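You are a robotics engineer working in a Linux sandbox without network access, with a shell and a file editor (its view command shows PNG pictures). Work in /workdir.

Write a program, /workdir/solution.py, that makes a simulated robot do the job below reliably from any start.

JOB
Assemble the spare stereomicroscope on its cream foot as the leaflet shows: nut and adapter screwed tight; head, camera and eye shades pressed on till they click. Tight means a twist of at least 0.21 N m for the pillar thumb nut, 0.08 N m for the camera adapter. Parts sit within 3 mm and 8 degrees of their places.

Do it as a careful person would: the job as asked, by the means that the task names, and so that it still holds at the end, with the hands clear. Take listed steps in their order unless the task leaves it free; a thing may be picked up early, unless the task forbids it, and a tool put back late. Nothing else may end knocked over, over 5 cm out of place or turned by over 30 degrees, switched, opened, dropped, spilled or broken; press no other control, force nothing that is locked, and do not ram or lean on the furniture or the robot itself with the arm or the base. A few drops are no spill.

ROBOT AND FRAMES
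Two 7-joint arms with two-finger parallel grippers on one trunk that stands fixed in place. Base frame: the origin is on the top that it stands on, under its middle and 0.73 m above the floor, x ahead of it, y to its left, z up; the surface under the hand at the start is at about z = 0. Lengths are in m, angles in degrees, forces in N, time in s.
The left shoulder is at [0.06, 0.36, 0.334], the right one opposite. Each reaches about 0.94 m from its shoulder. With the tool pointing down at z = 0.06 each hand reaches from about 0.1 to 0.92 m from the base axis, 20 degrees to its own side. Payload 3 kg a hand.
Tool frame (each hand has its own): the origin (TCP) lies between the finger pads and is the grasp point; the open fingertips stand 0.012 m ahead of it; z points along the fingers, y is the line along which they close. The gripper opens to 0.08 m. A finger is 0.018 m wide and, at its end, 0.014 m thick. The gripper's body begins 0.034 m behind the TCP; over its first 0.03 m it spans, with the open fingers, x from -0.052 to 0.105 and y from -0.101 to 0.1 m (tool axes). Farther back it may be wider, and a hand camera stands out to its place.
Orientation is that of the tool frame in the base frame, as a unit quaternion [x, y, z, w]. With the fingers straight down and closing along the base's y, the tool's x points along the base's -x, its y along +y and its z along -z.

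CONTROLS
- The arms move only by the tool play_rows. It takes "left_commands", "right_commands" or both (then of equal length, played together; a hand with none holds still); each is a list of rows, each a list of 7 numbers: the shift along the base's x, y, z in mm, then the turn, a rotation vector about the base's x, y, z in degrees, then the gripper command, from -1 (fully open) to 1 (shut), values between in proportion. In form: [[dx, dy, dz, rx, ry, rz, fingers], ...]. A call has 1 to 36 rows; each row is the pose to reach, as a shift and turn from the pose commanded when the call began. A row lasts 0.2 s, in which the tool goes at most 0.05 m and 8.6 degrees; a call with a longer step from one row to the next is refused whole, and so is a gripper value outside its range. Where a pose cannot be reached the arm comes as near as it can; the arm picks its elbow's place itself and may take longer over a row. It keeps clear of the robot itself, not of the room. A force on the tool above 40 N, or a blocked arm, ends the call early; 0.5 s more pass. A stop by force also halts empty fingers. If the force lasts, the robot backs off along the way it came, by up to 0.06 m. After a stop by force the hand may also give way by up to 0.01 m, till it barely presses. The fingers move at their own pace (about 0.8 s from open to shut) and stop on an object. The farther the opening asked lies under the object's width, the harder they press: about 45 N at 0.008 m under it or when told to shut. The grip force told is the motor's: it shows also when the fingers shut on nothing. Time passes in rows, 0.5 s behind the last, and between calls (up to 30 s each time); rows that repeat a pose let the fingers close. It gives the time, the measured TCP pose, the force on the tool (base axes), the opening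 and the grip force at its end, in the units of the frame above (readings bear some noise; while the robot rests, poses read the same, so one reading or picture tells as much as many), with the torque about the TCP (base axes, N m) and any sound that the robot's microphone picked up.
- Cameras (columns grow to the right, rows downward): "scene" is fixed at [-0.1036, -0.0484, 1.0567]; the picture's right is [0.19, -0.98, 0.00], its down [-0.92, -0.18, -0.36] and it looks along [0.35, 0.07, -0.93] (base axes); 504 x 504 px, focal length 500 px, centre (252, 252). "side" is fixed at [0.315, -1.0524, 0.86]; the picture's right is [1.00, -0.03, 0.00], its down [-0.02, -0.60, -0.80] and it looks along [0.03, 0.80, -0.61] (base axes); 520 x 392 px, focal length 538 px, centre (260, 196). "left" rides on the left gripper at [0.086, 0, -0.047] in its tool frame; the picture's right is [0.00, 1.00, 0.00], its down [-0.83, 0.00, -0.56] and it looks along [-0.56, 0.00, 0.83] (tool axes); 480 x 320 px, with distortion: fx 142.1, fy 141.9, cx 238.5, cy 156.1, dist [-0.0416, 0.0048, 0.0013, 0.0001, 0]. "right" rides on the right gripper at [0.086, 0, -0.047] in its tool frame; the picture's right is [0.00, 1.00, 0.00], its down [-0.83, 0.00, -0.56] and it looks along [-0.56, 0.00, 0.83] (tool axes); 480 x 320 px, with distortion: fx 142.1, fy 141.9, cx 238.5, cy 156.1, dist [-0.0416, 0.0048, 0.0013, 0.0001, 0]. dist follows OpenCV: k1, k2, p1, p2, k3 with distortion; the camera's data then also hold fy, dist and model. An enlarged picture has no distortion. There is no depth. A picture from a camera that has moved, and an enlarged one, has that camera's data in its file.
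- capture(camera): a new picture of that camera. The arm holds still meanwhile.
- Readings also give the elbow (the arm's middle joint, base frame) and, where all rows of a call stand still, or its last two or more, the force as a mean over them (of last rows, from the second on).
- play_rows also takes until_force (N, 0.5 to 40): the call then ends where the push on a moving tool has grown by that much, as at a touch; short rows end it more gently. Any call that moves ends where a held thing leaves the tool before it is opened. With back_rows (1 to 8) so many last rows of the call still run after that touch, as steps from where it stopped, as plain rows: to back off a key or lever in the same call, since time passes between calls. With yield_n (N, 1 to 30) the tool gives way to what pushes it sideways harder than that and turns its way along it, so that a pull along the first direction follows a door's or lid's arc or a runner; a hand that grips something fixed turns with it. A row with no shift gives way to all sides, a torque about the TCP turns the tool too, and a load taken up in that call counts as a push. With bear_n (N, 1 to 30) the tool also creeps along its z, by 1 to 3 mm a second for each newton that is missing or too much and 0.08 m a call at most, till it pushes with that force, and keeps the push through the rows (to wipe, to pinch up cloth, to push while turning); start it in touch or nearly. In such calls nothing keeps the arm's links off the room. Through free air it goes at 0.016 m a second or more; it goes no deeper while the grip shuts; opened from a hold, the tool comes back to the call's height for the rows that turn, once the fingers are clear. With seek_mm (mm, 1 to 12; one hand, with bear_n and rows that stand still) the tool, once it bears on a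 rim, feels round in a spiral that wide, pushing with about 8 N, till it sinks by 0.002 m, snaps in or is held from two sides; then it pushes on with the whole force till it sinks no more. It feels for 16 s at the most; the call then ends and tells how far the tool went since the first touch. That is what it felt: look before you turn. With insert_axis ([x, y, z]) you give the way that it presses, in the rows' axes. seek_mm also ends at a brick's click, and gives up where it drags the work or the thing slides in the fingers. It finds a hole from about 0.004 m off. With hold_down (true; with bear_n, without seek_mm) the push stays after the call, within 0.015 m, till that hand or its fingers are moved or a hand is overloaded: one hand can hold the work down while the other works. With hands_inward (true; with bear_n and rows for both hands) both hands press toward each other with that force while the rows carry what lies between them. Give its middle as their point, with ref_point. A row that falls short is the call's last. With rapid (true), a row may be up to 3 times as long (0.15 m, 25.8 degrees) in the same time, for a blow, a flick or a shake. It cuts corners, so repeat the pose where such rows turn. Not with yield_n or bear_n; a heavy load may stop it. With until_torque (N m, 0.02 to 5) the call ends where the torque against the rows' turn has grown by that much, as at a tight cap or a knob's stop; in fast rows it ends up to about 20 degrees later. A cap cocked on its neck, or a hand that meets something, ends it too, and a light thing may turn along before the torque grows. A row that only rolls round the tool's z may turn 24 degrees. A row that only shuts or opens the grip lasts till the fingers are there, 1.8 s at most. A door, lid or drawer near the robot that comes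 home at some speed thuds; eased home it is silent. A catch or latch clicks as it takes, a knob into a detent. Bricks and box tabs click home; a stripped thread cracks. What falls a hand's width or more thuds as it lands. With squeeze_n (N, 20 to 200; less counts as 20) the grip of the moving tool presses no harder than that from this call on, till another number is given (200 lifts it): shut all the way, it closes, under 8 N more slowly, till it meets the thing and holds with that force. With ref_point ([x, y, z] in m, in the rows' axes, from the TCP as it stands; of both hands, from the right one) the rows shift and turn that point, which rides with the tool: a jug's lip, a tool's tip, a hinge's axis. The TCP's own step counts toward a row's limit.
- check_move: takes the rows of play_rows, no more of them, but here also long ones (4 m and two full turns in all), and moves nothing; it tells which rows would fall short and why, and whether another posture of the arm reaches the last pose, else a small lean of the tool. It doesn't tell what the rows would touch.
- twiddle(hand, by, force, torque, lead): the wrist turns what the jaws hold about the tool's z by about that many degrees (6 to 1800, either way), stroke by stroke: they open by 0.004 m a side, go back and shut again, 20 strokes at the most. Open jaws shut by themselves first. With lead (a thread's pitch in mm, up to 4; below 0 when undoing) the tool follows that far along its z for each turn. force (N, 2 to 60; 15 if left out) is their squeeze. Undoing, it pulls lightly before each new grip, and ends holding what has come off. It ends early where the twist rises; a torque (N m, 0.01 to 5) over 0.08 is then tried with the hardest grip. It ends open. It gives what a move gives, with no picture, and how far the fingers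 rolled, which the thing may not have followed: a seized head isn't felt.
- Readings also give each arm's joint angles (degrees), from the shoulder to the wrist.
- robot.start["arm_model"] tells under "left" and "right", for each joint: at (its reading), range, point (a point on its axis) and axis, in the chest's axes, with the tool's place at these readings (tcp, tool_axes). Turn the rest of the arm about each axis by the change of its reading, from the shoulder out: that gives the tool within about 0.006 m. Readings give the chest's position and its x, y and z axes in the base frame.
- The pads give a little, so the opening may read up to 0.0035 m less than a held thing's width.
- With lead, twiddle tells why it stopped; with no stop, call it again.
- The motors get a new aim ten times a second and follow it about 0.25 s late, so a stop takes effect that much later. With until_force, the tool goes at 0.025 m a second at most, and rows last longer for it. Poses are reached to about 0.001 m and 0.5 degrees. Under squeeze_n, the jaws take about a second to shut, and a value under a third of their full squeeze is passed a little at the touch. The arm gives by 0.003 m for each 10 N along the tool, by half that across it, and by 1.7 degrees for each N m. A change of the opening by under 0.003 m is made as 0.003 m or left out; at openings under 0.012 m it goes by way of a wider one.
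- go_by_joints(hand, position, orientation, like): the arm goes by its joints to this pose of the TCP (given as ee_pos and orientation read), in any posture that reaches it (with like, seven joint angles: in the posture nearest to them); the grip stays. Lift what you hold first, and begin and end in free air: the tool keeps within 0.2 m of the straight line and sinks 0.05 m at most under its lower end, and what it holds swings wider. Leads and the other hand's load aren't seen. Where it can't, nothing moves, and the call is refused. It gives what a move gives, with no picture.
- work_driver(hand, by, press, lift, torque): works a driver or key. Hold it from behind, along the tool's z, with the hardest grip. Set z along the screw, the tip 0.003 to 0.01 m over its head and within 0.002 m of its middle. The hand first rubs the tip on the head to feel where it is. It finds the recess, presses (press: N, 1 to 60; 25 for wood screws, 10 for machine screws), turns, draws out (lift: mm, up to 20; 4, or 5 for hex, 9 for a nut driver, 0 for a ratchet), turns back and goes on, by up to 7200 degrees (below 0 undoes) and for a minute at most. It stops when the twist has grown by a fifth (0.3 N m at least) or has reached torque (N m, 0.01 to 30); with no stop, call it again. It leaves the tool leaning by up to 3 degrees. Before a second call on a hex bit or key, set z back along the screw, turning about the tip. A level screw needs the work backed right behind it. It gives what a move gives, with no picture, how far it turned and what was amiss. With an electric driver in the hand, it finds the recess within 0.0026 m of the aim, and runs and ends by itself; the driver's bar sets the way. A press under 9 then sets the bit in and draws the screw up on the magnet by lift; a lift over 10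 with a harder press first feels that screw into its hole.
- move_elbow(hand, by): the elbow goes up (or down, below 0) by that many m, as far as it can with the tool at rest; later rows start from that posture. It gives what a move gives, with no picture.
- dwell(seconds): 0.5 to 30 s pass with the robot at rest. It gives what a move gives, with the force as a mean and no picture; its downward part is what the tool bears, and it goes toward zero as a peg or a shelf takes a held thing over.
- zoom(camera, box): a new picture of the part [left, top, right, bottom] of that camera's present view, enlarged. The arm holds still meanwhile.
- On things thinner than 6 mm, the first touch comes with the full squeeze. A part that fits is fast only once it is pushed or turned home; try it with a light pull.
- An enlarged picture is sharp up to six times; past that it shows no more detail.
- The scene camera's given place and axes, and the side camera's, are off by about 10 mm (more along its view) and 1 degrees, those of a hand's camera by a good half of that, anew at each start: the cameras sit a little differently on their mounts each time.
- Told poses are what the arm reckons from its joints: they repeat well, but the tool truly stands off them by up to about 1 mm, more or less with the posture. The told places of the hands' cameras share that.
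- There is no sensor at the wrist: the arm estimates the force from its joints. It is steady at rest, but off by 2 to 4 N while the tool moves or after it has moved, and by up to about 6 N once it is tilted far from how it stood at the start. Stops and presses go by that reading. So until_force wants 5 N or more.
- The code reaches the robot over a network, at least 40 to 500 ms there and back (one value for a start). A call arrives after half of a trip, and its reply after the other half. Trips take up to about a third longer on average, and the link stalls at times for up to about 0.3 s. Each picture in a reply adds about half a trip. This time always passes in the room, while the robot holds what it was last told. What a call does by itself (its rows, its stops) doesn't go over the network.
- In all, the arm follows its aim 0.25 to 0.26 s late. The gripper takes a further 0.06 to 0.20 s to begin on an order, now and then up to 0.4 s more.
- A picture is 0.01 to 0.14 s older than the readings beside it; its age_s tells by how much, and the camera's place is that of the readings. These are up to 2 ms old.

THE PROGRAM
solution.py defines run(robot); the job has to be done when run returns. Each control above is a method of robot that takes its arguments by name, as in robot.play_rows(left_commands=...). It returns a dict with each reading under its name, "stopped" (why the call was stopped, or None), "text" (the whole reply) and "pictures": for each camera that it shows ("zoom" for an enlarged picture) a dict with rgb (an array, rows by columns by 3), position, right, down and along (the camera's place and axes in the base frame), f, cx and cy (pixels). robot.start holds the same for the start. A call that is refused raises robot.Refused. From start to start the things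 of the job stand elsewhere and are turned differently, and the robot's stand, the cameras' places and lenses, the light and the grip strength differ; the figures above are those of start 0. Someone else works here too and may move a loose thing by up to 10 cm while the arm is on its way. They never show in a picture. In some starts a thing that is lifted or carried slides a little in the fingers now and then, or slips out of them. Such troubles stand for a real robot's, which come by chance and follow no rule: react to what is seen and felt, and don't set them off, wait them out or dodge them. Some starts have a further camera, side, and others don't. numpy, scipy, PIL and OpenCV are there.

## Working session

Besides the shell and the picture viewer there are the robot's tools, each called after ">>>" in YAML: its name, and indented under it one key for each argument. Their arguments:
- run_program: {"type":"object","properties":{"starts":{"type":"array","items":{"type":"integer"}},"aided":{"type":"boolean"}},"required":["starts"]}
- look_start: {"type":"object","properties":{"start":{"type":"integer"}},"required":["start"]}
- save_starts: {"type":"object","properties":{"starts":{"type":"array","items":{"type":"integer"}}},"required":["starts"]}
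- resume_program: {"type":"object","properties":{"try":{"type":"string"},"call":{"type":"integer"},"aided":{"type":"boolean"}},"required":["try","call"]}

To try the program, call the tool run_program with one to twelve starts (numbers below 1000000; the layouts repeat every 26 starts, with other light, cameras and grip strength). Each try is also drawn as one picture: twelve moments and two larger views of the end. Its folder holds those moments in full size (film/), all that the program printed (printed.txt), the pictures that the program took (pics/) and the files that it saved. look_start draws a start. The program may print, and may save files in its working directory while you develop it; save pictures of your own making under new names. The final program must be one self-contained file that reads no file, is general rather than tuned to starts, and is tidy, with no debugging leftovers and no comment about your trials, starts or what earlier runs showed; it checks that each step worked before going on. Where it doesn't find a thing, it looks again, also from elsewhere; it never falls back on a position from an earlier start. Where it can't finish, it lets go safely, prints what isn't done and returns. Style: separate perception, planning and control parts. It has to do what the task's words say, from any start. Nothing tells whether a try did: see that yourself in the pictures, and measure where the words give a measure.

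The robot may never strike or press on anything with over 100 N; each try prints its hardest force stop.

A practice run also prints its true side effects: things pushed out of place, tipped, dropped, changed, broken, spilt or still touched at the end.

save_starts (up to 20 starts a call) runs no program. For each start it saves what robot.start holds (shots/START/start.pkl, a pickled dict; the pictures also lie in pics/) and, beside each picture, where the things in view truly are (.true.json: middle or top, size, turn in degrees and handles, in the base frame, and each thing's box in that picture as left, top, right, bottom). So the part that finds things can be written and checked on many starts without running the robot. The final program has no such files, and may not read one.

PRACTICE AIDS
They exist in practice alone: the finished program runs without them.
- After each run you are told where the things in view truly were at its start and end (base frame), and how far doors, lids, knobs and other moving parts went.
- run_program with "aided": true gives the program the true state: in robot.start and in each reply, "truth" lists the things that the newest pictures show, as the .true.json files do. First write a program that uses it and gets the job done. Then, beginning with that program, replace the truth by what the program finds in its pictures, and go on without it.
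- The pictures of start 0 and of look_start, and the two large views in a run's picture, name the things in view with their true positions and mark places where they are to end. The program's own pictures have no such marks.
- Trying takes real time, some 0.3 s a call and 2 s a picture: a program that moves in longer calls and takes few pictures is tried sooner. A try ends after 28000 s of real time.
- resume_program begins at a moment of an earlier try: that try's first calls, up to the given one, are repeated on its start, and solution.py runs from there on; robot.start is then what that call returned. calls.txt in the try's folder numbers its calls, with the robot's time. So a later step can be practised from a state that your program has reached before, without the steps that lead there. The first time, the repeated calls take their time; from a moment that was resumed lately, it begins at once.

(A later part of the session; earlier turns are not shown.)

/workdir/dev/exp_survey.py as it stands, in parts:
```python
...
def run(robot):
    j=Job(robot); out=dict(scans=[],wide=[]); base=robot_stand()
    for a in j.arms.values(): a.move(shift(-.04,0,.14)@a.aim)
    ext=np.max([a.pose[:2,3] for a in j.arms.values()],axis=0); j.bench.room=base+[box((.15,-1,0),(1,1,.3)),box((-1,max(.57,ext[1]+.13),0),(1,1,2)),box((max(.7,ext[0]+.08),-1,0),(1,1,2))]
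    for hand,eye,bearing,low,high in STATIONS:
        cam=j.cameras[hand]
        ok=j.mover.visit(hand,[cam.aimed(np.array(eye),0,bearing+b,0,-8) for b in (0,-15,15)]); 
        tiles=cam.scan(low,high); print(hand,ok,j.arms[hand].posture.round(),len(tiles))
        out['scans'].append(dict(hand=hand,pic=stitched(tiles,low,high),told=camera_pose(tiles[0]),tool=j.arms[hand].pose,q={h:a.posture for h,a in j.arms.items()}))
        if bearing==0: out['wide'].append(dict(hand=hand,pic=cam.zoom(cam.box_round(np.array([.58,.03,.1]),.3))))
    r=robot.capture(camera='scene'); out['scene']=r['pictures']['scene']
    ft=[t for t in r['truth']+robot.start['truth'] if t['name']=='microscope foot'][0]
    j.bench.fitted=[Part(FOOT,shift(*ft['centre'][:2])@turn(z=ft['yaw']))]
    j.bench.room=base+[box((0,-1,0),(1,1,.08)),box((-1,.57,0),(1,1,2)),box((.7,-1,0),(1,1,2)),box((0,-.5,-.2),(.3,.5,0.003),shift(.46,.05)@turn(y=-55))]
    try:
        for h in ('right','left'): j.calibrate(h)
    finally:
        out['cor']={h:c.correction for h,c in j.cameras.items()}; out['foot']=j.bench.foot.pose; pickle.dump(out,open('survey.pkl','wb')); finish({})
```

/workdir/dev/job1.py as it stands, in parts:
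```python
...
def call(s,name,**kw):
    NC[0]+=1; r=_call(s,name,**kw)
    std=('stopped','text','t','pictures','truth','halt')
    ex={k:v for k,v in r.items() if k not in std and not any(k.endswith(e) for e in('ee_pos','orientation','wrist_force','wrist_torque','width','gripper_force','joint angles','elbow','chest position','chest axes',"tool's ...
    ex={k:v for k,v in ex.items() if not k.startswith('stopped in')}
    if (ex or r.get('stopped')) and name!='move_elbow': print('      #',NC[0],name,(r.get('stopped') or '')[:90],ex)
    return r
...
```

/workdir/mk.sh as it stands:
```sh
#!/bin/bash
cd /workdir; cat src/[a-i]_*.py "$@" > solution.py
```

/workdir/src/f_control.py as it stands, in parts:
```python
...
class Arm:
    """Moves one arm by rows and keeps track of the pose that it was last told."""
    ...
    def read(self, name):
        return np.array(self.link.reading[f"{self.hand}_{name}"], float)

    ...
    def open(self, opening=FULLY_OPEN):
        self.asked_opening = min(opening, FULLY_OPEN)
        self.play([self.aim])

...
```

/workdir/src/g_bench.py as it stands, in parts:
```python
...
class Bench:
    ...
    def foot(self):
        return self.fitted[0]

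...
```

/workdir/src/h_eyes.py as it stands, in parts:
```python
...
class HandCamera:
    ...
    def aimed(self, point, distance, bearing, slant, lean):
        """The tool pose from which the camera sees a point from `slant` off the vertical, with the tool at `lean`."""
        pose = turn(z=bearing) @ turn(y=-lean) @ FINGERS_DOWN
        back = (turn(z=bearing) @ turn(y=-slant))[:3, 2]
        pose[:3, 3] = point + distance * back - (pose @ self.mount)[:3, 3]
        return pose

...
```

```bash
cd /workdir && export OMP_NUM_THREADS=1 OPENBLAS_NUM_THREADS=1; cat >> dev/job1.py <<'E'
MOVES=[]; _play=Arm.play
def play(s,path,**o):
    a,q=s.aim,s.posture; r=_play(s,path,**o); MOVES.append((s.hand,a,np.array(path),q,s.posture,bool(r['halt']),s.pose)); return r
Arm.play=play
E
python3 - <<'E'
s=open('/workdir/dev/exp_survey.py').read()
s=s.replace(s.split('\n')[0],'STATIONS=[("left",(.34,.42,.55),-13,(0,0),(.85,.85)),("left",(.26,.14,.55),-16,(-.08,-.25),(.70,.60)),("right",(.26,-.12,.55),-16,(-.08,-.55),(.70,.3)),("right",(.36,-.36,.55),-13,(0,-.62),(.85,.1))]')
s=s.replace("for hand,eye,bearing,low,high","for hand,eye,lean,low,high").replace("cam.aimed(np.array(eye),0,bearing+b,0,-8) for b in (0,-15,15)","cam.aimed(np.array(eye),0,b,0,lean) for b in (0,)")
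s=s.replace("        if bearing==0: out['wide']","        if False: out['wide']").replace("out['foot']=j.bench.foot.pose;","out['foot']=j.bench.foot.pose; out['moves']=MOVES;")
open('/workdir/dev/exp_survey.py','w').write(s)
E
./mk.sh dev/job1.py dev/exp_survey.py; for i in 0 3 5 7; do timeout 100 python3 dev/mock.py $i 2>&1 | head -5; done
```

```text
      # 1 play_rows  {'arm_model': {'left': {'at': [12.34, 6.17, 5.49, 123.73, -0.75, 50.18, 18.35], 'range': [[-164.0, 164.0], [-99.0, 99.0], [-164.0, 164.0], [6.0, 174.0], [-164.0, 164.0], [-33.0, 179.0], [-209.0, 119.0]], 'point': [[0.06, 0.36, 0.0], [0.06, 0.36, 0.0], [0.0932, 0.3527, 0.3142], [0.1713, 0.3276, 0.3054], [0.5017, 0.2196, 0.1225], [0.5017, 0.2196, 0.1225], [0.5851, 0.192, 0.0155]], 'axis': [[0.0, 0.0, -1.0], [0.2138, 0.9769, 0.0], [-0.105, 0.023, -0.9942], [0.3056, 0.9521, -0.0103], [-0.7287, 0.2408, 0.641], [0.3136, 0.9496, -0.0003], [0.001, 0.0, 1.0]], 'slides': [False, False, False, False, False, False, False], 'tcp': [0.585, 0.192, -0.0845], 'tool_axes': [[-1.0, -0.0013, 0.001], [-0.0013, 1.0, 0.0], [-0.001, 0.0, -1.0]]}, 'right': {'at': [8.02, 0.9, 4.94, 128.39, -0.14, 50.71, 12.99], 'range': [[-164.0, 164.0], [-99.0, 99.0], [-164.0, 164.0], [6.0, 174.0], [-164.0, 164.0], [-33.0, 179.0], [-209.0, 119.0]], 'point': [[0.06, -0.36, 0.0], [0.06, -0.36, 0.0], [0.0649, -0.3593, 0.316], [0.1453, -0.3408, 0.3147], [0.4858, -0.2622, 0.1354], [0.4858, -0.2622, 0.1354], [0.5715, -0.2424, 0.0284]], 'axis': [[0.0, 0.0, 1.0], [-0.1394, 0.9902, 0.0], [0.0155, 0.0022, 0.9999], [-0.2243, 0.9745, 0.0014], [0.754, 0.1744, -0.6333], [-0.2258, 0.9742, -0.0006], [0.0001, -0.0006, -1.0]], 'slides': [False, False, False, False, False, False, False], 'tcp': [0.5715, -0.2425, -0.0716], 'tool_axes': [[-1.0, -0.001, -0.0001],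 [-0.001, 1.0, -0.0006], [0.0001, -0.0006, -1.0]]}}}
      # 2 play_rows  {'arm_model': {'left': {'at': [12.34, 6.17, 5.49, 123.73, -0.75, 50.18, 18.35], 'range': [[-164.0, 164.0], [-99.0, 99.0], [-164.0, 164.0], [6.0, 174.0], [-164.0, 164.0], [-33.0, 179.0], [-209.0, 119.0]], 'point': [[0.06, 0.36, 0.0], [0.06, 0.36, 0.0], [0.0932, 0.3527, 0.3142], [0.1713, 0.3276, 0.3054], [0.5017, 0.2196, 0.1225], [0.5017, 0.2196, 0.1225], [0.5851, 0.192, 0.0155]], 'axis': [[0.0, 0.0, -1.0], [0.2138, 0.9769, 0.0], [-0.105, 0.023, -0.9942], [0.3056, 0.9521, -0.0103], [-0.7287, 0.2408, 0.641], [0.3136, 0.9496, -0.0003], [0.001, 0.0, 1.0]], 'slides': [False, False, False, False, False, False, False], 'tcp': [0.585, 0.192, -0.0845], 'tool_axes': [[-1.0, -0.0013, 0.001], [-0.0013, 1.0, 0.0], [-0.001, 0.0, -1.0]]}, 'right': {'at': [8.02, 0.9, 4.94, 128.39, -0.14, 50.71, 12.99], 'range': [[-164.0, 164.0], [-99.0, 99.0], [-164.0, 164.0], [6.0, 174.0], [-164.0, 164.0], [-33.0, 179.0], [-209.0, 119.0]], 'point': [[0.06, -0.36, 0.0], [0.06, -0.36, 0.0], [0.0649, -0.3593, 0.316], [0.1453, -0.3408, 0.3147], [0.4858, -0.2622, 0.1354], [0.4858, -0.2622, 0.1354], [0.5715, -0.2424, 0.0284]], 'axis': [[0.0, 0.0, 1.0], [-0.1394, 0.9902, 0.0], [0.0155, 0.0022, 0.9999], [-0.2243, 0.9745, 0.0014], [0.754, 0.1744, -0.6333], [-0.2258, 0.9742, -0.0006], [0.0001, -0.0006, -1.0]], 'slides': [False, False, False, False, False, False, False], 'tcp': [0.5715, -0.2425, -0.0716], 'tool_axes': [[-1.0, -0.001, -0.0001], [-0.001, 1.0, -0.0006], [0.0001, -0.0006, -1.0]]}}}
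      # 3 play_rows  {'arm_model': {'left': {'at': [12.34, 6.17, 5.49, 123.73, -0.75, 50.18, 18.35], 'range': [[-164.0, 164.0], [-99.0, 99.0], [-164.0, 164.0], [6.0, 174.0], [-164.0, 164.0], [-33.0, 179.0], [-209.0, 119.0]], 'point': [[0.06, 0.36, 0.0], [0.06, 0.36, 0.0], [0.0932, 0.3527, 0.3142], [0.1713, 0.3276, 0.3054], [0.5017, 0.2196, 0.1225], [0.5017, 0.2196, 0.1225], [0.5851, 0.192, 0.0155]], 'axis': [[0.0, 0.0, -1.0], [0.2138, 0.9769, 0.0], [-0.105, 0.023, -0.9942], [0.3056, 0.9521, -0.0103], [-0.7287, 0.2408, 0.641], [0.3136, 0.9496, -0.0003], [0.001, 0.0, 1.0]], 'slides': [False, False, False, False, False, False, False], 'tcp': [0.585, 0.192, -0.0845], 'tool_axes': [[-1.0, -0.0013, 0.001], [-0.0013, 1.0, 0.0], [-0.001, 0.0, -1.0]]}, 'right': {'at': [8.02, 0.9, 4.94, 128.39, -0.14, 50.71, 12.99], 'range': [[-164.0, 164.0], [-99.0, 99.0], [-164.0, 164.0], [6.0, 174.0], [-164.0, 164.0], [-33.0, 179.0], [-209.0, 119.0]], 'point': [[0.06, -0.36, 0.0], [0.06, -0.36, 0.0], [0.0649, -0.3593, 0.316], [0.1453, -0.3408, 0.3147], [0.4858, -0.2622, 0.1354], [0.4858, -0.2622, 0.1354], [0.5715, -0.2424, 0.0284]], 'axis': [[0.0, 0.0, 1.0], [-0.1394, 0.9902, 0.0], [0.0155, 0.0022, 0.9999], [-0.2243, 0.9745, 0.0014], [0.754, 0.1744, -0.6333], [-0.2258, 0.9742, -0.0006], [0.0001, -0.0006, -1.0]], 'slides': [False, False, False, False, False, False, False], 'tcp': [0.5715, -0.2425, -0.0716], 'tool_axes': [[-1.0, -0.001, -0.0001], [-0.001, 1.0, -0.0006], [0.0001, -0.0006, -1.0]]}}}
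      # 4 play_rows  {'arm_model': {'left': {'at': [12.34, 6.17, 5.49, 123.73, -0.75, 50.18, 18.35], 'range': [[-164.0, 164.0], [-99.0, 99.0], [-164.0, 164.0], [6.0, 174.0], [-164.0, 164.0], [-33.0, 179.0], [-209.0, 119.0]], 'point': [[0.06, 0.36, 0.0], [0.06, 0.36, 0.0], [0.0932, 0.3527, 0.3142], [0.1713, 0.3276, 0.3054], [0.5017, 0.2196, 0.1225], [0.5017, 0.2196, 0.1225], [0.5851, 0.192, 0.0155]], 'axis': [[0.0, 0.0, -1.0], [0.2138, 0.9769, 0.0], [-0.105, 0.023, -0.9942], [0.3056, 0.9521, -0.0103], [-0.7287, 0.2408, 0.641], [0.3136, 0.9496, -0.0003], [0.001, 0.0, 1.0]], 'slides': [False, False, False, False, False, False, False], 'tcp': [0.585, 0.192, -0.0845], 'tool_axes': [[-1.0, -0.0013, 0.001], [-0.0013, 1.0, 0.0], [-0.001, 0.0, -1.0]]}, 'right': {'at': [8.02, 0.9, 4.94, 128.39, -0.14, 50.71, 12.99], 'range': [[-164.0, 164.0], [-99.0, 99.0], [-164.0, 164.0], [6.0, 174.0], [-164.0, 164.0], [-33.0, 179.0], [-209.0, 119.0]], 'point': [[0.06, -0.36, 0.0], [0.06, -0.36, 0.0], [0.0649, -0.3593, 0.316], [0.1453, -0.3408, 0.3147], [0.4858, -0.2622, 0.1354], [0.4858, -0.2622, 0.1354], [0.5715, -0.2424, 0.0284]], 'axis': [[0.0, 0.0, 1.0], [-0.1394, 0.9902, 0.0], [0.0155, 0.0022, 0.9999], [-0.2243, 0.9745, 0.0014], [0.754, 0.1744, -0.6333], [-0.2258, 0.9742, -0.0006], [0.0001, -0.0006, -1.0]], 'slides': [False, False, False, False, False, False, False], 'tcp': [0.5715, -0.2425, -0.0716], 'tool_axes': [[-1.0, -0.001, -0.0001], [-0.001, 1.0, -0.0006], [0.0001, -0.0006, -1.0]]}}}
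      # 5 zoom  {'arm_model': {'left': {'at': [12.34, 6.17, 5.49, 123.73, -0.75, 50.18, 18.35], 'range': [[-164.0, 164.0], [-99.0, 99.0], [-164.0, 164.0], [6.0, 174.0], [-164.0, 164.0], [-33.0, 179.0], [-209.0, 119.0]], 'point': [[0.06, 0.36, 0.0], [0.06, 0.36, 0.0], [0.0932, 0.3527, 0.3142], [0.1713, 0.3276, 0.3054], [0.5017, 0.2196, 0.1225], [0.5017, 0.2196, 0.1225], [0.5851, 0.192, 0.0155]], 'axis': [[0.0, 0.0, -1.0], [0.2138, 0.9769, 0.0], [-0.105, 0.023, -0.9942], [0.3056, 0.9521, -0.0103], [-0.7287, 0.2408, 0.641], [0.3136, 0.9496, -0.0003], [0.001, 0.0, 1.0]], 'slides': [False, False, False, False, False, False, False], 'tcp': [0.585, 0.192, -0.0845], 'tool_axes': [[-1.0, -0.0013, 0.001], [-0.0013, 1.0, 0.0], [-0.001, 0.0, -1.0]]}, 'right': {'at': [8.02, 0.9, 4.94, 128.39, -0.14, 50.71, 12.99], 'range': [[-164.0, 164.0], [-99.0, 99.0], [-164.0, 164.0], [6.0, 174.0], [-164.0, 164.0], [-33.0, 179.0], [-209.0, 119.0]], 'point': [[0.06, -0.36, 0.0], [0.06, -0.36, 0.0], [0.0649, -0.3593, 0.316], [0.1453, -0.3408, 0.3147], [0.4858, -0.2622, 0.1354], [0.4858, -0.2622, 0.1354], [0.5715, -0.2424, 0.0284]], 'axis': [[0.0, 0.0, 1.0], [-0.1394, 0.9902, 0.0], [0.0155, 0.0022, 0.9999], [-0.2243, 0.9745, 0.0014], [0.754, 0.1744, -0.6333], [-0.2258, 0.9742, -0.0006], [0.0001, -0.0006, -1.0]], 'slides': [False, False, False, False, False, False, False], 'tcp': [0.5715, -0.2425, -0.0716], 'tool_axes': [[-1.0, -0.001, -0.0001], [-0.001, 1.0, -0.0006], [0.0001, -0.0006, -1.0]]}}}
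      # 1 play_rows  {'arm_model': {'left': {'at': [6.77, -15.82, 6.75, 136.27, 2.1, 59.57, 12.27], 'range': [[-164.0, 164.0], [-99.0, 99.0], [-164.0, 164.0], [6.0, 174.0], [-164.0, 164.0], [-33.0, 179.0], [-209.0, 119.0]], 'point': [[0.06, 0.36, 0.0], [0.06, 0.36, 0.0], [-0.0255, 0.3701, 0.3041], [0.0516, 0.3512, 0.3264], [0.4152, 0.2696, 0.2023], [0.4152, 0.2696, 0.2023], [0.501, 0.2511, 0.0951]], 'axis': [[0.0, 0.0, -1.0], [0.1178, 0.993, 0.0], [0.2707, -0.0321, -0.9621], [0.2293, 0.9728, 0.032], [-0.8419, 0.1817, 0.5081], [0.2112, 0.9774, 0.0005], [0.0018, -0.0009, 1.0]], 'slides': [False, False, False, False, False, False, False], 'tcp': [0.5008, 0.2512, -0.0049], 'tool_axes': [[-1.0, -0.0014, 0.0018], [-0.0014, 1.0, 0.0009], [-0.0018, 0.0009, -1.0]]}, 'right': {'at': [19.52, -8.46, 5.09, 128.86, 0.87, 59.56, 24.12], 'range': [[-164.0, 164.0], [-99.0, 99.0], [-164.0, 164.0], [6.0, 174.0], [-164.0, 164.0], [-33.0, 179.0], [-209.0, 119.0]], 'point': [[0.06, -0.36, 0.0], [0.06, -0.36, 0.0], [0.0162, -0.3755, 0.3126], [0.0903, -0.3415, 0.3247], [0.4302, -0.188, 0.2013], [0.4302, -0.188, 0.2013], [0.5105, -0.152, 0.0943]], 'axis': [[0.0, 0.0, 1.0], [-0.3341, 0.9426, 0.0], [-0.1387, -0.0492, 0.9891], [-0.4155, 0.9095, -0.0131], [0.787, 0.3523, -0.5065], [-0.4085, 0.9128, 0.0], [0.0001, 0.0001, -1.0]], 'slides': [False, False, False, False, False, False, False], 'tcp': [0.5105, -0.152, -0.0057], 'tool_axes': [[-1.0, 0.0001, -0.0001], [0.0001, 1.0, 0.0001], [0.0001, 0.0001, -1.0]]}}}
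      # 2 play_rows  {'arm_model': {'left': {'at': [6.77, -15.82, 6.75, 136.27, 2.1, 59.57, 12.27], 'range': [[-164.0, 164.0], [-99.0, 99.0], [-164.0, 164.0], [6.0, 174.0], [-164.0, 164.0], [-33.0, 179.0], [-209.0, 119.0]], 'point': [[0.06, 0.36, 0.0], [0.06, 0.36, 0.0], [-0.0255, 0.3701, 0.3041], [0.0516, 0.3512, 0.3264], [0.4152, 0.2696, 0.2023], [0.4152, 0.2696, 0.2023], [0.501, 0.2511, 0.0951]], 'axis': [[0.0, 0.0, -1.0], [0.1178, 0.993, 0.0], [0.2707, -0.0321, -0.9621], [0.2293, 0.9728, 0.032], [-0.8419, 0.1817, 0.5081], [0.2112, 0.9774, 0.0005], [0.0018, -0.0009, 1.0]], 'slides': [False, False, False, False, False, False, False], 'tcp': [0.5008, 0.2512, -0.0049], 'tool_axes': [[-1.0, -0.0014, 0.0018], [-0.0014, 1.0, 0.0009], [-0.0018, 0.0009, -1.0]]}, 'right': {'at': [19.52, -8.46, 5.09, 128.86, 0.87, 59.56, 24.12], 'range': [[-164.0, 164.0], [-99.0, 99.0], [-164.0, 164.0], [6.0, 174.0], [-164.0, 164.0], [-33.0, 179.0], [-209.0, 119.0]], 'point': [[0.06, -0.36, 0.0], [0.06, -0.36, 0.0], [0.0162, -0.3755, 0.3126], [0.0903, -0.3415, 0.3247], [0.4302, -0.188, 0.2013], [0.4302, -0.188, 0.2013], [0.5105, -0.152, 0.0943]], 'axis': [[0.0, 0.0, 1.0], [-0.3341, 0.9426, 0.0], [-0.1387, -0.0492, 0.9891], [-0.4155, 0.9095, -0.0131], [0.787, 0.3523, -0.5065], [-0.4085, 0.9128, 0.0], [0.0001, 0.0001, -1.0]], 'slides': [False, False, False, False, False, False, False], 'tcp': [0.5105, -0.152, -0.0057], 'tool_axes': [[-1.0, 0.0001, -0.0001], [0.0001, 1.0, 0.0001], [0.0001, 0.0001, -1.0]]}}}
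      # 3 play_rows  {'arm_model': {'left': {'at': [6.77, -15.82, 6.75, 136.27, 2.1, 59.57, 12.27], 'range': [[-164.0, 164.0], [-99.0, 99.0], [-164.0, 164.0], [6.0, 174.0], [-164.0, 164.0], [-33.0, 179.0], [-209.0, 119.0]], 'point': [[0.06, 0.36, 0.0], [0.06, 0.36, 0.0], [-0.0255, 0.3701, 0.3041], [0.0516, 0.3512, 0.3264], [0.4152, 0.2696, 0.2023], [0.4152, 0.2696, 0.2023], [0.501, 0.2511, 0.0951]], 'axis': [[0.0, 0.0, -1.0], [0.1178, 0.993, 0.0], [0.2707, -0.0321, -0.9621], [0.2293, 0.9728, 0.032], [-0.8419, 0.1817, 0.5081], [0.2112, 0.9774, 0.0005], [0.0018, -0.0009, 1.0]], 'slides': [False, False, False, False, False, False, False], 'tcp': [0.5008, 0.2512, -0.0049], 'tool_axes': [[-1.0, -0.0014, 0.0018], [-0.0014, 1.0, 0.0009], [-0.0018, 0.0009, -1.0]]}, 'right': {'at': [19.52, -8.46, 5.09, 128.86, 0.87, 59.56, 24.12], 'range': [[-164.0, 164.0], [-99.0, 99.0], [-164.0, 164.0], [6.0, 174.0], [-164.0, 164.0], [-33.0, 179.0], [-209.0, 119.0]], 'point': [[0.06, -0.36, 0.0], [0.06, -0.36, 0.0], [0.0162, -0.3755, 0.3126], [0.0903, -0.3415, 0.3247], [0.4302, -0.188, 0.2013], [0.4302, -0.188, 0.2013], [0.5105, -0.152, 0.0943]], 'axis': [[0.0, 0.0, 1.0], [-0.3341, 0.9426, 0.0], [-0.1387, -0.0492, 0.9891], [-0.4155, 0.9095, -0.0131], [0.787, 0.3523, -0.5065], [-0.4085, 0.9128, 0.0], [0.0001, 0.0001, -1.0]], 'slides': [False, False, False, False, False, False, False], 'tcp': [0.5105, -0.152, -0.0057], 'tool_axes': [[-1.0, 0.0001, -0.0001], [0.0001, 1.0, 0.0001], [0.0001, 0.0001, -1.0]]}}}
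      # 4 play_rows  {'arm_model': {'left': {'at': [6.77, -15.82, 6.75, 136.27, 2.1, 59.57, 12.27], 'range': [[-164.0, 164.0], [-99.0, 99.0], [-164.0, 164.0], [6.0, 174.0], [-164.0, 164.0], [-33.0, 179.0], [-209.0, 119.0]], 'point': [[0.06, 0.36, 0.0], [0.06, 0.36, 0.0], [-0.0255, 0.3701, 0.3041], [0.0516, 0.3512, 0.3264], [0.4152, 0.2696, 0.2023], [0.4152, 0.2696, 0.2023], [0.501, 0.2511, 0.0951]], 'axis': [[0.0, 0.0, -1.0], [0.1178, 0.993, 0.0], [0.2707, -0.0321, -0.9621], [0.2293, 0.9728, 0.032], [-0.8419, 0.1817, 0.5081], [0.2112, 0.9774, 0.0005], [0.0018, -0.0009, 1.0]], 'slides': [False, False, False, False, False, False, False], 'tcp': [0.5008, 0.2512, -0.0049], 'tool_axes': [[-1.0, -0.0014, 0.0018], [-0.0014, 1.0, 0.0009], [-0.0018, 0.0009, -1.0]]}, 'right': {'at': [19.52, -8.46, 5.09, 128.86, 0.87, 59.56, 24.12], 'range': [[-164.0, 164.0], [-99.0, 99.0], [-164.0, 164.0], [6.0, 174.0], [-164.0, 164.0], [-33.0, 179.0], [-209.0, 119.0]], 'point': [[0.06, -0.36, 0.0], [0.06, -0.36, 0.0], [0.0162, -0.3755, 0.3126], [0.0903, -0.3415, 0.3247], [0.4302, -0.188, 0.2013], [0.4302, -0.188, 0.2013], [0.5105, -0.152, 0.0943]], 'axis': [[0.0, 0.0, 1.0], [-0.3341, 0.9426, 0.0], [-0.1387, -0.0492, 0.9891], [-0.4155, 0.9095, -0.0131], [0.787, 0.3523, -0.5065], [-0.4085, 0.9128, 0.0], [0.0001, 0.0001, -1.0]], 'slides': [False, False, False, False, False, False, False], 'tcp': [0.5105, -0.152, -0.0057], 'tool_axes': [[-1.0, 0.0001, -0.0001], [0.0001, 1.0, 0.0001], [0.0001, 0.0001, -1.0]]}}}
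      # 5 zoom  {'arm_model': {'left': {'at': [6.77, -15.82, 6.75, 136.27, 2.1, 59.57, 12.27], 'range': [[-164.0, 164.0], [-99.0, 99.0], [-164.0, 164.0], [6.0, 174.0], [-164.0, 164.0], [-33.0, 179.0], [-209.0, 119.0]], 'point': [[0.06, 0.36, 0.0], [0.06, 0.36, 0.0], [-0.0255, 0.3701, 0.3041], [0.0516, 0.3512, 0.3264], [0.4152, 0.2696, 0.2023], [0.4152, 0.2696, 0.2023], [0.501, 0.2511, 0.0951]], 'axis': [[0.0, 0.0, -1.0], [0.1178, 0.993, 0.0], [0.2707, -0.0321, -0.9621], [0.2293, 0.9728, 0.032], [-0.8419, 0.1817, 0.5081], [0.2112, 0.9774, 0.0005], [0.0018, -0.0009, 1.0]], 'slides': [False, False, False, False, False, False, False], 'tcp': [0.5008, 0.2512, -0.0049], 'tool_axes': [[-1.0, -0.0014, 0.0018], [-0.0014, 1.0, 0.0009], [-0.0018, 0.0009, -1.0]]}, 'right': {'at': [19.52, -8.46, 5.09, 128.86, 0.87, 59.56, 24.12], 'range': [[-164.0, 164.0], [-99.0, 99.0], [-164.0, 164.0], [6.0, 174.0], [-164.0, 164.0], [-33.0, 179.0], [-209.0, 119.0]], 'point': [[0.06, -0.36, 0.0], [0.06, -0.36, 0.0], [0.0162, -0.3755, 0.3126], [0.0903, -0.3415, 0.3247], [0.4302, -0.188, 0.2013], [0.4302, -0.188, 0.2013], [0.5105, -0.152, 0.0943]], 'axis': [[0.0, 0.0, 1.0], [-0.3341, 0.9426, 0.0], [-0.1387, -0.0492, 0.9891], [-0.4155, 0.9095, -0.0131], [0.787, 0.3523, -0.5065], [-0.4085, 0.9128, 0.0], [0.0001, 0.0001, -1.0]], 'slides': [False, False, False, False, False, False, False], 'tcp': [0.5105, -0.152, -0.0057], 'tool_axes': [[-1.0, 0.0001, -0.0001], [0.0001, 1.0, 0.0001], [0.0001, 0.0001, -1.0]]}}}
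< truncated 95 characters >.39], 'range': [[-164.0, 164.0], [-99.0, 99.0], [-164.0, 164.0], [6.0, 174.0], [-164.0, 164.0], [-33.0, 179.0], [-209.0, 119.0]], 'point': [[0.06, 0.36, 0.0], [0.06, 0.36, 0.0], [0.0895, 0.3527, 0.3146], [0.1671, 0.3258, 0.3067], [0.505, 0.2077, 0.145], [0.505, 0.2077, 0.145], [0.5879, 0.1784, 0.0379]], 'axis': [[0.0, 0.0, -1.0], [0.24, 0.9708, 0.0], [-0.0935, 0.0231, -0.9954], [0.3264, 0.9452, -0.0087], [-0.7588, 0.2675, 0.5939], [0.3328, 0.943, 0.0005], [0.0003, -0.0006, 1.0]], 'slides': [False, False, False, False, False, False, False], 'tcp': [0.5879, 0.1785, -0.0621], 'tool_axes': [[-1.0, 0.0008, 0.0003], [0.0008, 1.0, 0.0006], [-0.0003, 0.0006, -1.0]]}, 'right': {'at': [3.92, -2.33, 1.52, 126.3, 0.08, 56.02, 5.38], 'range': [[-164.0, 164.0], [-99.0, 99.0], [-164.0, 164.0], [6.0, 174.0], [-164.0, 164.0], [-33.0, 179.0], [-209.0, 119.0]], 'point': [[0.06, -0.36, 0.0], [0.06, -0.36, 0.0], [0.0472, -0.3609, 0.3158], [0.1292, -0.3531, 0.3191], [0.4922, -0.3187, 0.173], [0.4922, -0.3187, 0.173], [0.5798, -0.3104, 0.066]], 'axis': [[0.0, 0.0, 1.0], [-0.0683, 0.9977, 0.0], [-0.0406, -0.0028, 0.9992], [-0.0947, 0.9955, -0.0011], [0.8257, 0.0779, -0.5587], [-0.0939, 0.9956, 0.0001], [0.0002, 0.0001, -1.0]], 'slides': [False, False, False, False, False, False, False], 'tcp': [0.5798, -0.3104, -0.034], 'tool_axes': [[-1.0, -0.0002, -0.0002], [-0.0002, 1.0, 0.0001], [0.0002, 0.0001, -1.0]]}}}
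      # 2 play_rows  {'arm_model': {'left': {'at': [13.89, 5.52, 5.19, 120.94, -0.65, 53.59, 19.39], 'range': [[-164.0, 164.0], [-99.0, 99.0], [-164.0, 164.0], [6.0, 174.0], [-164.0, 164.0], [-33.0, 179.0], [-209.0, 119.0]], 'point': [[0.06, 0.36, 0.0], [0.06, 0.36, 0.0], [0.0895, 0.3527, 0.3146], [0.1671, 0.3258, 0.3067], [0.505, 0.2077, 0.145], [0.505, 0.2077, 0.145], [0.5879, 0.1784, 0.0379]], 'axis': [[0.0, 0.0, -1.0], [0.24, 0.9708, 0.0], [-0.0935, 0.0231, -0.9954], [0.3264, 0.9452, -0.0087], [-0.7588, 0.2675, 0.5939], [0.3328, 0.943, 0.0005], [0.0003, -0.0006, 1.0]], 'slides': [False, False, False, False, False, False, False], 'tcp': [0.5879, 0.1785, -0.0621], 'tool_axes': [[-1.0, 0.0008, 0.0003], [0.0008, 1.0, 0.0006], [-0.0003, 0.0006, -1.0]]}, 'right': {'at': [3.92, -2.33, 1.52, 126.3, 0.08, 56.02, 5.38], 'range': [[-164.0, 164.0], [-99.0, 99.0], [-164.0, 164.0], [6.0, 174.0], [-164.0, 164.0], [-33.0, 179.0], [-209.0, 119.0]], 'point': [[0.06, -0.36, 0.0], [0.06, -0.36, 0.0], [0.0472, -0.3609, 0.3158], [0.1292, -0.3531, 0.3191], [0.4922, -0.3187, 0.173], [0.4922, -0.3187, 0.173], [0.5798, -0.3104, 0.066]], 'axis': [[0.0, 0.0, 1.0], [-0.0683, 0.9977, 0.0], [-0.0406, -0.0028, 0.9992], [-0.0947, 0.9955, -0.0011], [0.8257, 0.0779, -0.5587], [-0.0939, 0.9956, 0.0001], [0.0002, 0.0001, -1.0]], 'slides': [False, False, False, False, False, False, False], 'tcp': [0.5798, -0.3104, -0.034], 'tool_axes': [[-1.0, -0.0002, -0.0002], [-0.0002, 1.0, 0.0001], [0.0002, 0.0001, -1.0]]}}}
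      # 3 play_rows  {'arm_model': {'left': {'at': [13.89, 5.52, 5.19, 120.94, -0.65, 53.59, 19.39], 'range': [[-164.0, 164.0], [-99.0, 99.0], [-164.0, 164.0], [6.0, 174.0], [-164.0, 164.0], [-33.0, 179.0], [-209.0, 119.0]], 'point': [[0.06, 0.36, 0.0], [0.06, 0.36, 0.0], [0.0895, 0.3527, 0.3146], [0.1671, 0.3258, 0.3067], [0.505, 0.2077, 0.145], [0.505, 0.2077, 0.145], [0.5879, 0.1784, 0.0379]], 'axis': [[0.0, 0.0, -1.0], [0.24, 0.9708, 0.0], [-0.0935, 0.0231, -0.9954], [0.3264, 0.9452, -0.0087], [-0.7588, 0.2675, 0.5939], [0.3328, 0.943, 0.0005], [0.0003, -0.0006, 1.0]], 'slides': [False, False, False, False, False, False, False], 'tcp': [0.5879, 0.1785, -0.0621], 'tool_axes': [[-1.0, 0.0008, 0.0003], [0.0008, 1.0, 0.0006], [-0.0003, 0.0006, -1.0]]}, 'right': {'at': [3.92, -2.33, 1.52, 126.3, 0.08, 56.02, 5.38], 'range': [[-164.0, 164.0], [-99.0, 99.0], [-164.0, 164.0], [6.0, 174.0], [-164.0, 164.0], [-33.0, 179.0], [-209.0, 119.0]], 'point': [[0.06, -0.36, 0.0], [0.06, -0.36, 0.0], [0.0472, -0.3609, 0.3158], [0.1292, -0.3531, 0.3191], [0.4922, -0.3187, 0.173], [0.4922, -0.3187, 0.173], [0.5798, -0.3104, 0.066]], 'axis': [[0.0, 0.0, 1.0], [-0.0683, 0.9977, 0.0], [-0.0406, -0.0028, 0.9992], [-0.0947, 0.9955, -0.0011], [0.8257, 0.0779, -0.5587], [-0.0939, 0.9956, 0.0001], [0.0002, 0.0001, -1.0]], 'slides': [False, False, False, False, False, False, False], 'tcp': [0.5798, -0.3104, -0.034], 'tool_axes': [[-1.0, -0.0002, -0.0002], [-0.0002, 1.0, 0.0001], [0.0002, 0.0001, -1.0]]}}}
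      # 4 play_rows  {'arm_model': {'left': {'at': [13.89, 5.52, 5.19, 120.94, -0.65, 53.59, 19.39], 'range': [[-164.0, 164.0], [-99.0, 99.0], [-164.0, 164.0], [6.0, 174.0], [-164.0, 164.0], [-33.0, 179.0], [-209.0, 119.0]], 'point': [[0.06, 0.36, 0.0], [0.06, 0.36, 0.0], [0.0895, 0.3527, 0.3146], [0.1671, 0.3258, 0.3067], [0.505, 0.2077, 0.145], [0.505, 0.2077, 0.145], [0.5879, 0.1784, 0.0379]], 'axis': [[0.0, 0.0, -1.0], [0.24, 0.9708, 0.0], [-0.0935, 0.0231, -0.9954], [0.3264, 0.9452, -0.0087], [-0.7588, 0.2675, 0.5939], [0.3328, 0.943, 0.0005], [0.0003, -0.0006, 1.0]], 'slides': [False, False, False, False, False, False, False], 'tcp': [0.5879, 0.1785, -0.0621], 'tool_axes': [[-1.0, 0.0008, 0.0003], [0.0008, 1.0, 0.0006], [-0.0003, 0.0006, -1.0]]}, 'right': {'at': [3.92, -2.33, 1.52, 126.3, 0.08, 56.02, 5.38], 'range': [[-164.0, 164.0], [-99.0, 99.0], [-164.0, 164.0], [6.0, 174.0], [-164.0, 164.0], [-33.0, 179.0], [-209.0, 119.0]], 'point': [[0.06, -0.36, 0.0], [0.06, -0.36, 0.0], [0.0472, -0.3609, 0.3158], [0.1292, -0.3531, 0.3191], [0.4922, -0.3187, 0.173], [0.4922, -0.3187, 0.173], [0.5798, -0.3104, 0.066]], 'axis': [[0.0, 0.0, 1.0], [-0.0683, 0.9977, 0.0], [-0.0406, -0.0028, 0.9992], [-0.0947, 0.9955, -0.0011], [0.8257, 0.0779, -0.5587], [-0.0939, 0.9956, 0.0001], [0.0002, 0.0001, -1.0]], 'slides': [False, False, False, False, False, False, False], 'tcp': [0.5798, -0.3104, -0.034], 'tool_axes': [[-1.0, -0.0002, -0.0002], [-0.0002, 1.0, 0.0001], [0.0002, 0.0001, -1.0]]}}}
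      # 5 zoom  {'arm_model': {'left': {'at': [13.89, 5.52, 5.19, 120.94, -0.65, 53.59, 19.39], 'range': [[-164.0, 164.0], [-99.0, 99.0], [-164.0, 164.0], [6.0, 174.0], [-164.0, 164.0], [-33.0, 179.0], [-209.0, 119.0]], 'point': [[0.06, 0.36, 0.0], [0.06, 0.36, 0.0], [0.0895, 0.3527, 0.3146], [0.1671, 0.3258, 0.3067], [0.505, 0.2077, 0.145], [0.505, 0.2077, 0.145], [0.5879, 0.1784, 0.0379]], 'axis': [[0.0, 0.0, -1.0], [0.24, 0.9708, 0.0], [-0.0935, 0.0231, -0.9954], [0.3264, 0.9452, -0.0087], [-0.7588, 0.2675, 0.5939], [0.3328, 0.943, 0.0005], [0.0003, -0.0006, 1.0]], 'slides': [False, False, False, False, False, False, False], 'tcp': [0.5879, 0.1785, -0.0621], 'tool_axes': [[-1.0, 0.0008, 0.0003], [0.0008, 1.0, 0.0006], [-0.0003, 0.0006, -1.0]]}, 'right': {'at': [3.92, -2.33, 1.52, 126.3, 0.08, 56.02, 5.38], 'range': [[-164.0, 164.0], [-99.0, 99.0], [-164.0, 164.0], [6.0, 174.0], [-164.0, 164.0], [-33.0, 179.0], [-209.0, 119.0]], 'point': [[0.06, -0.36, 0.0], [0.06, -0.36, 0.0], [0.0472, -0.3609, 0.3158], [0.1292, -0.3531, 0.3191], [0.4922, -0.3187, 0.173], [0.4922, -0.3187, 0.173], [0.5798, -0.3104, 0.066]], 'axis': [[0.0, 0.0, 1.0], [-0.0683, 0.9977, 0.0], [-0.0406, -0.0028, 0.9992], [-0.0947, 0.9955, -0.0011], [0.8257, 0.0779, -0.5587], [-0.0939, 0.9956, 0.0001], [0.0002, 0.0001, -1.0]], 'slides': [False, False, False, False, False, False, False], 'tcp': [0.5798, -0.3104, -0.034], 'tool_axes': [[-1.0, -0.0002, -0.0002], [-0.0002, 1.0, 0.0001], [0.0002, 0.0001, -1.0]]}}}
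      # 1 play_rows  {'arm_model': {'left': {'at': [13.86, -3.64, 5.33, 131.8, 0.44, 51.88, 18.85], 'range': [[-164.0, 164.0], [-99.0, 99.0], [-164.0, 164.0], [6.0, 174.0], [-164.0, 164.0], [-33.0, 179.0], [-209.0, 119.0]], 'point': [[0.06, 0.36, 0.0], [0.06, 0.36, 0.0], [0.0405, 0.3648, 0.3154], [0.1183, 0.3377, 0.3206], [0.4519, 0.2228, 0.1482], [0.4519, 0.2228, 0.1482], [0.5351, 0.1943, 0.0411]], 'axis': [[0.0, 0.0, -1.0], [0.2395, 0.9709, 0.0], [0.0617, -0.0152, -0.998], [0.3284, 0.9445, 0.0059], [-0.7438, 0.2548, 0.618], [0.324, 0.9461, -0.0001], [0.0008, -0.0002, 1.0]], 'slides': [False, False, False, False, False, False, False], 'tcp': [0.535, 0.1943, -0.0589], 'tool_axes': [[-1.0, 0.001, 0.0008], [0.001, 1.0, 0.0002], [-0.0008, 0.0002, -1.0]]}, 'right': {'at': [12.71, -12.9, 6.9, 136.27, 1.83, 56.59, 18.42], 'range': [[-164.0, 164.0], [-99.0, 99.0], [-164.0, 164.0], [6.0, 174.0], [-164.0, 164.0], [-33.0, 179.0], [-209.0, 119.0]], 'point': [[0.06, -0.36, 0.0], [0.06, -0.36, 0.0], [-0.0088, -0.3755, 0.3081], [0.0669, -0.3483, 0.3263], [0.4132, -0.2301, 0.1835], [0.4132, -0.2301, 0.1835], [0.4966, -0.2023, 0.0765]], 'axis': [[0.0, 0.0, 1.0], [-0.2201, 0.9755, 0.0], [-0.2177, -0.0491, 0.9748], [-0.3328, 0.9426, -0.0268], [0.7916, 0.2638, -0.5511], [-0.3163, 0.9487, -0.0003], [-0.0004, -0.0004, -1.0]], 'slides': [False, False, False, False, False, False, False], 'tcp': [0.4965, -0.2024, -0.0235], 'tool_axes': [[-1.0, -0.0003, 0.0004], [-0.0003, 1.0, -0.0004], [-0.0004, -0.0004, -1.0]]}}}
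      # 2 play_rows  {'arm_model': {'left': {'at': [13.86, -3.64, 5.33, 131.8, 0.44, 51.88, 18.85], 'range': [[-164.0, 164.0], [-99.0, 99.0], [-164.0, 164.0], [6.0, 174.0], [-164.0, 164.0], [-33.0, 179.0], [-209.0, 119.0]], 'point': [[0.06, 0.36, 0.0], [0.06, 0.36, 0.0], [0.0405, 0.3648, 0.3154], [0.1183, 0.3377, 0.3206], [0.4519, 0.2228, 0.1482], [0.4519, 0.2228, 0.1482], [0.5351, 0.1943, 0.0411]], 'axis': [[0.0, 0.0, -1.0], [0.2395, 0.9709, 0.0], [0.0617, -0.0152, -0.998], [0.3284, 0.9445, 0.0059], [-0.7438, 0.2548, 0.618], [0.324, 0.9461, -0.0001], [0.0008, -0.0002, 1.0]], 'slides': [False, False, False, False, False, False, False], 'tcp': [0.535, 0.1943, -0.0589], 'tool_axes': [[-1.0, 0.001, 0.0008], [0.001, 1.0, 0.0002], [-0.0008, 0.0002, -1.0]]}, 'right': {'at': [12.71, -12.9, 6.9, 136.27, 1.83, 56.59, 18.42], 'range': [[-164.0, 164.0], [-99.0, 99.0], [-164.0, 164.0], [6.0, 174.0], [-164.0, 164.0], [-33.0, 179.0], [-209.0, 119.0]], 'point': [[0.06, -0.36, 0.0], [0.06, -0.36, 0.0], [-0.0088, -0.3755, 0.3081], [0.0669, -0.3483, 0.3263], [0.4132, -0.2301, 0.1835], [0.4132, -0.2301, 0.1835], [0.4966, -0.2023, 0.0765]], 'axis': [[0.0, 0.0, 1.0], [-0.2201, 0.9755, 0.0], [-0.2177, -0.0491, 0.9748], [-0.3328, 0.9426, -0.0268], [0.7916, 0.2638, -0.5511], [-0.3163, 0.9487, -0.0003], [-0.0004, -0.0004, -1.0]], 'slides': [False, False, False, False, False, False, False], 'tcp': [0.4965, -0.2024, -0.0235], 'tool_axes': [[-1.0, -0.0003, 0.0004], [-0.0003, 1.0, -0.0004], [-0.0004, -0.0004, -1.0]]}}}
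      # 3 play_rows  {'arm_model': {'left': {'at': [13.86, -3.64, 5.33, 131.8, 0.44, 51.88, 18.85], 'range': [[-164.0, 164.0], [-99.0, 99.0], [-164.0, 164.0], [6.0, 174.0], [-164.0, 164.0], [-33.0, 179.0], [-209.0, 119.0]], 'point': [[0.06, 0.36, 0.0], [0.06, 0.36, 0.0], [0.0405, 0.3648, 0.3154], [0.1183, 0.3377, 0.3206], [0.4519, 0.2228, 0.1482], [0.4519, 0.2228, 0.1482], [0.5351, 0.1943, 0.0411]], 'axis': [[0.0, 0.0, -1.0], [0.2395, 0.9709, 0.0], [0.0617, -0.0152, -0.998], [0.3284, 0.9445, 0.0059], [-0.7438, 0.2548, 0.618], [0.324, 0.9461, -0.0001], [0.0008, -0.0002, 1.0]], 'slides': [False, False, False, False, False, False, False], 'tcp': [0.535, 0.1943, -0.0589], 'tool_axes': [[-1.0, 0.001, 0.0008], [0.001, 1.0, 0.0002], [-0.0008, 0.0002, -1.0]]}, 'right': {'at': [12.71, -12.9, 6.9, 136.27, 1.83, 56.59, 18.42], 'range': [[-164.0, 164.0], [-99.0, 99.0], [-164.0, 164.0], [6.0, 174.0], [-164.0, 164.0], [-33.0, 179.0], [-209.0, 119.0]], 'point': [[0.06, -0.36, 0.0], [0.06, -0.36, 0.0], [-0.0088, -0.3755, 0.3081], [0.0669, -0.3483, 0.3263], [0.4132, -0.2301, 0.1835], [0.4132, -0.2301, 0.1835], [0.4966, -0.2023, 0.0765]], 'axis': [[0.0, 0.0, 1.0], [-0.2201, 0.9755, 0.0], [-0.2177, -0.0491, 0.9748], [-0.3328, 0.9426, -0.0268], [0.7916, 0.2638, -0.5511], [-0.3163, 0.9487, -0.0003], [-0.0004, -0.0004, -1.0]], 'slides': [False, False, False, False, False, False, False], 'tcp': [0.4965, -0.2024, -0.0235], 'tool_axes': [[-1.0, -0.0003, 0.0004], [-0.0003, 1.0, -0.0004], [-0.0004, -0.0004, -1.0]]}}}
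      # 4 play_rows  {'arm_model': {'left': {'at': [13.86, -3.64, 5.33, 131.8, 0.44, 51.88, 18.85], 'range': [[-164.0, 164.0], [-99.0, 99.0], [-164.0, 164.0], [6.0, 174.0], [-164.0, 164.0], [-33.0, 179.0], [-209.0, 119.0]], 'point': [[0.06, 0.36, 0.0], [0.06, 0.36, 0.0], [0.0405, 0.3648, 0.3154], [0.1183, 0.3377, 0.3206], [0.4519, 0.2228, 0.1482], [0.4519, 0.2228, 0.1482], [0.5351, 0.1943, 0.0411]], 'axis': [[0.0, 0.0, -1.0], [0.2395, 0.9709, 0.0], [0.0617, -0.0152, -0.998], [0.3284, 0.9445, 0.0059], [-0.7438, 0.2548, 0.618], [0.324, 0.9461, -0.0001], [0.0008, -0.0002, 1.0]], 'slides': [False, False, False, False, False, False, False], 'tcp': [0.535, 0.1943, -0.0589], 'tool_axes': [[-1.0, 0.001, 0.0008], [0.001, 1.0, 0.0002], [-0.0008, 0.0002, -1.0]]}, 'right': {'at': [12.71, -12.9, 6.9, 136.27, 1.83, 56.59, 18.42], 'range': [[-164.0, 164.0], [-99.0, 99.0], [-164.0, 164.0], [6.0, 174.0], [-164.0, 164.0], [-33.0, 179.0], [-209.0, 119.0]], 'point': [[0.06, -0.36, 0.0], [0.06, -0.36, 0.0], [-0.0088, -0.3755, 0.3081], [0.0669, -0.3483, 0.3263], [0.4132, -0.2301, 0.1835], [0.4132, -0.2301, 0.1835], [0.4966, -0.2023, 0.0765]], 'axis': [[0.0, 0.0, 1.0], [-0.2201, 0.9755, 0.0], [-0.2177, -0.0491, 0.9748], [-0.3328, 0.9426, -0.0268], [0.7916, 0.2638, -0.5511], [-0.3163, 0.9487, -0.0003], [-0.0004, -0.0004, -1.0]], 'slides': [False, False, False, False, False, False, False], 'tcp': [0.4965, -0.2024, -0.0235], 'tool_axes': [[-1.0, -0.0003, 0.0004], [-0.0003, 1.0, -0.0004], [-0.0004, -0.0004, -1.0]]}}}
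      # 5 zoom  {'arm_model': {'left': {'at': [13.86, -3.64, 5.33, 131.8, 0.44, 51.88, 18.85], 'range': [[-164.0, 164.0], [-99.0, 99.0], [-164.0, 164.0], [6.0, 174.0], [-164.0, 164.0], [-33.0, 179.0], [-209.0, 119.0]], 'point': [[0.06, 0.36, 0.0], [0.06, 0.36, 0.0], [0.0405, 0.3648, 0.3154], [0.1183, 0.3377, 0.3206], [0.4519, 0.2228, 0.1482], [0.4519, 0.2228, 0.1482], [0.5351, 0.1943, 0.0411]], 'axis': [[0.0, 0.0, -1.0], [0.2395, 0.9709, 0.0], [0.0617, -0.0152, -0.998], [0.3284, 0.9445, 0.0059], [-0.7438, 0.2548, 0.618], [0.324, 0.9461, -0.0001], [0.0008, -0.0002, 1.0]], 'slides': [False, False, False, False, False, False, False], 'tcp': [0.535, 0.1943, -0.0589], 'tool_axes': [[-1.0, 0.001, 0.0008], [0.001, 1.0, 0.0002], [-0.0008, 0.0002, -1.0]]}, 'right': {'at': [12.71, -12.9, 6.9, 136.27, 1.83, 56.59, 18.42], 'range': [[-164.0, 164.0], [-99.0, 99.0], [-164.0, 164.0], [6.0, 174.0], [-164.0, 164.0], [-33.0, 179.0], [-209.0, 119.0]], 'point': [[0.06, -0.36, 0.0], [0.06, -0.36, 0.0], [-0.0088, -0.3755, 0.3081], [0.0669, -0.3483, 0.3263], [0.4132, -0.2301, 0.1835], [0.4132, -0.2301, 0.1835], [0.4966, -0.2023, 0.0765]], 'axis': [[0.0, 0.0, 1.0], [-0.2201, 0.9755, 0.0], [-0.2177, -0.0491, 0.9748], [-0.3328, 0.9426, -0.0268], [0.7916, 0.2638, -0.5511], [-0.3163, 0.9487, -0.0003], [-0.0004, -0.0004, -1.0]], 'slides': [False, False, False, False, False, False, False], 'tcp': [0.4965, -0.2024, -0.0235], 'tool_axes': [[-1.0, -0.0003, 0.0004], [-0.0003, 1.0, -0.0004], [-0.0004, -0.0004, -1.0]]}}}
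```

```bash
cd /workdir && export OMP_NUM_THREADS=1 OPENBLAS_NUM_THREADS=1; sed -i "s/std=('stopped',/std=('arm_model','stopped',/" dev/job1.py; ./mk.sh dev/job1.py dev/exp_survey.py; for i in 0 3 5 7; do timeout 100 python3 dev/mock.py $i 2>&1 | head -4 | cut -c1-150; done
```

```text
left True [  3. -27.  -9. 121.  -5.  99.  -5.] 8
left True [  4. -39.   0.  90.   2. 145.   5.] 8
right True [ 12. -29.  18. 122.  16. 100.  28.] 8
right True [ 12. -39.   6.  96.  10. 135.  22.] 6
left True [  1. -27.  -7. 122.  -4.  99.  -5.] 8
left True [  4. -38.   5. 105.   6. 129.  11.] 8
right True [ 21. -28.  11. 122.  13.  99.  31.] 8
right True [ 17. -41.  -5. 108.  -1. 126.  13.] 6
left True [  4. -28. -10. 121.  -5.  99.  -4.] 8
left True [  4. -42.  -1.  96.   0. 142.   4.] 8
right True [  9. -29.  20. 122.  17. 100.  27.] 8
right True [ 11. -41.  12. 103.  16. 128.  28.] 6
left True [  5. -28. -10. 121.  -6.  99.  -4.] 8
left True [  6. -37.  -1.  95.   1. 138.   6.] 8
right True [ 16. -28.  15. 122.  15.  99.  29.] 8
right True [ 13. -36.   1. 102.   4. 126.  15.] 6
```

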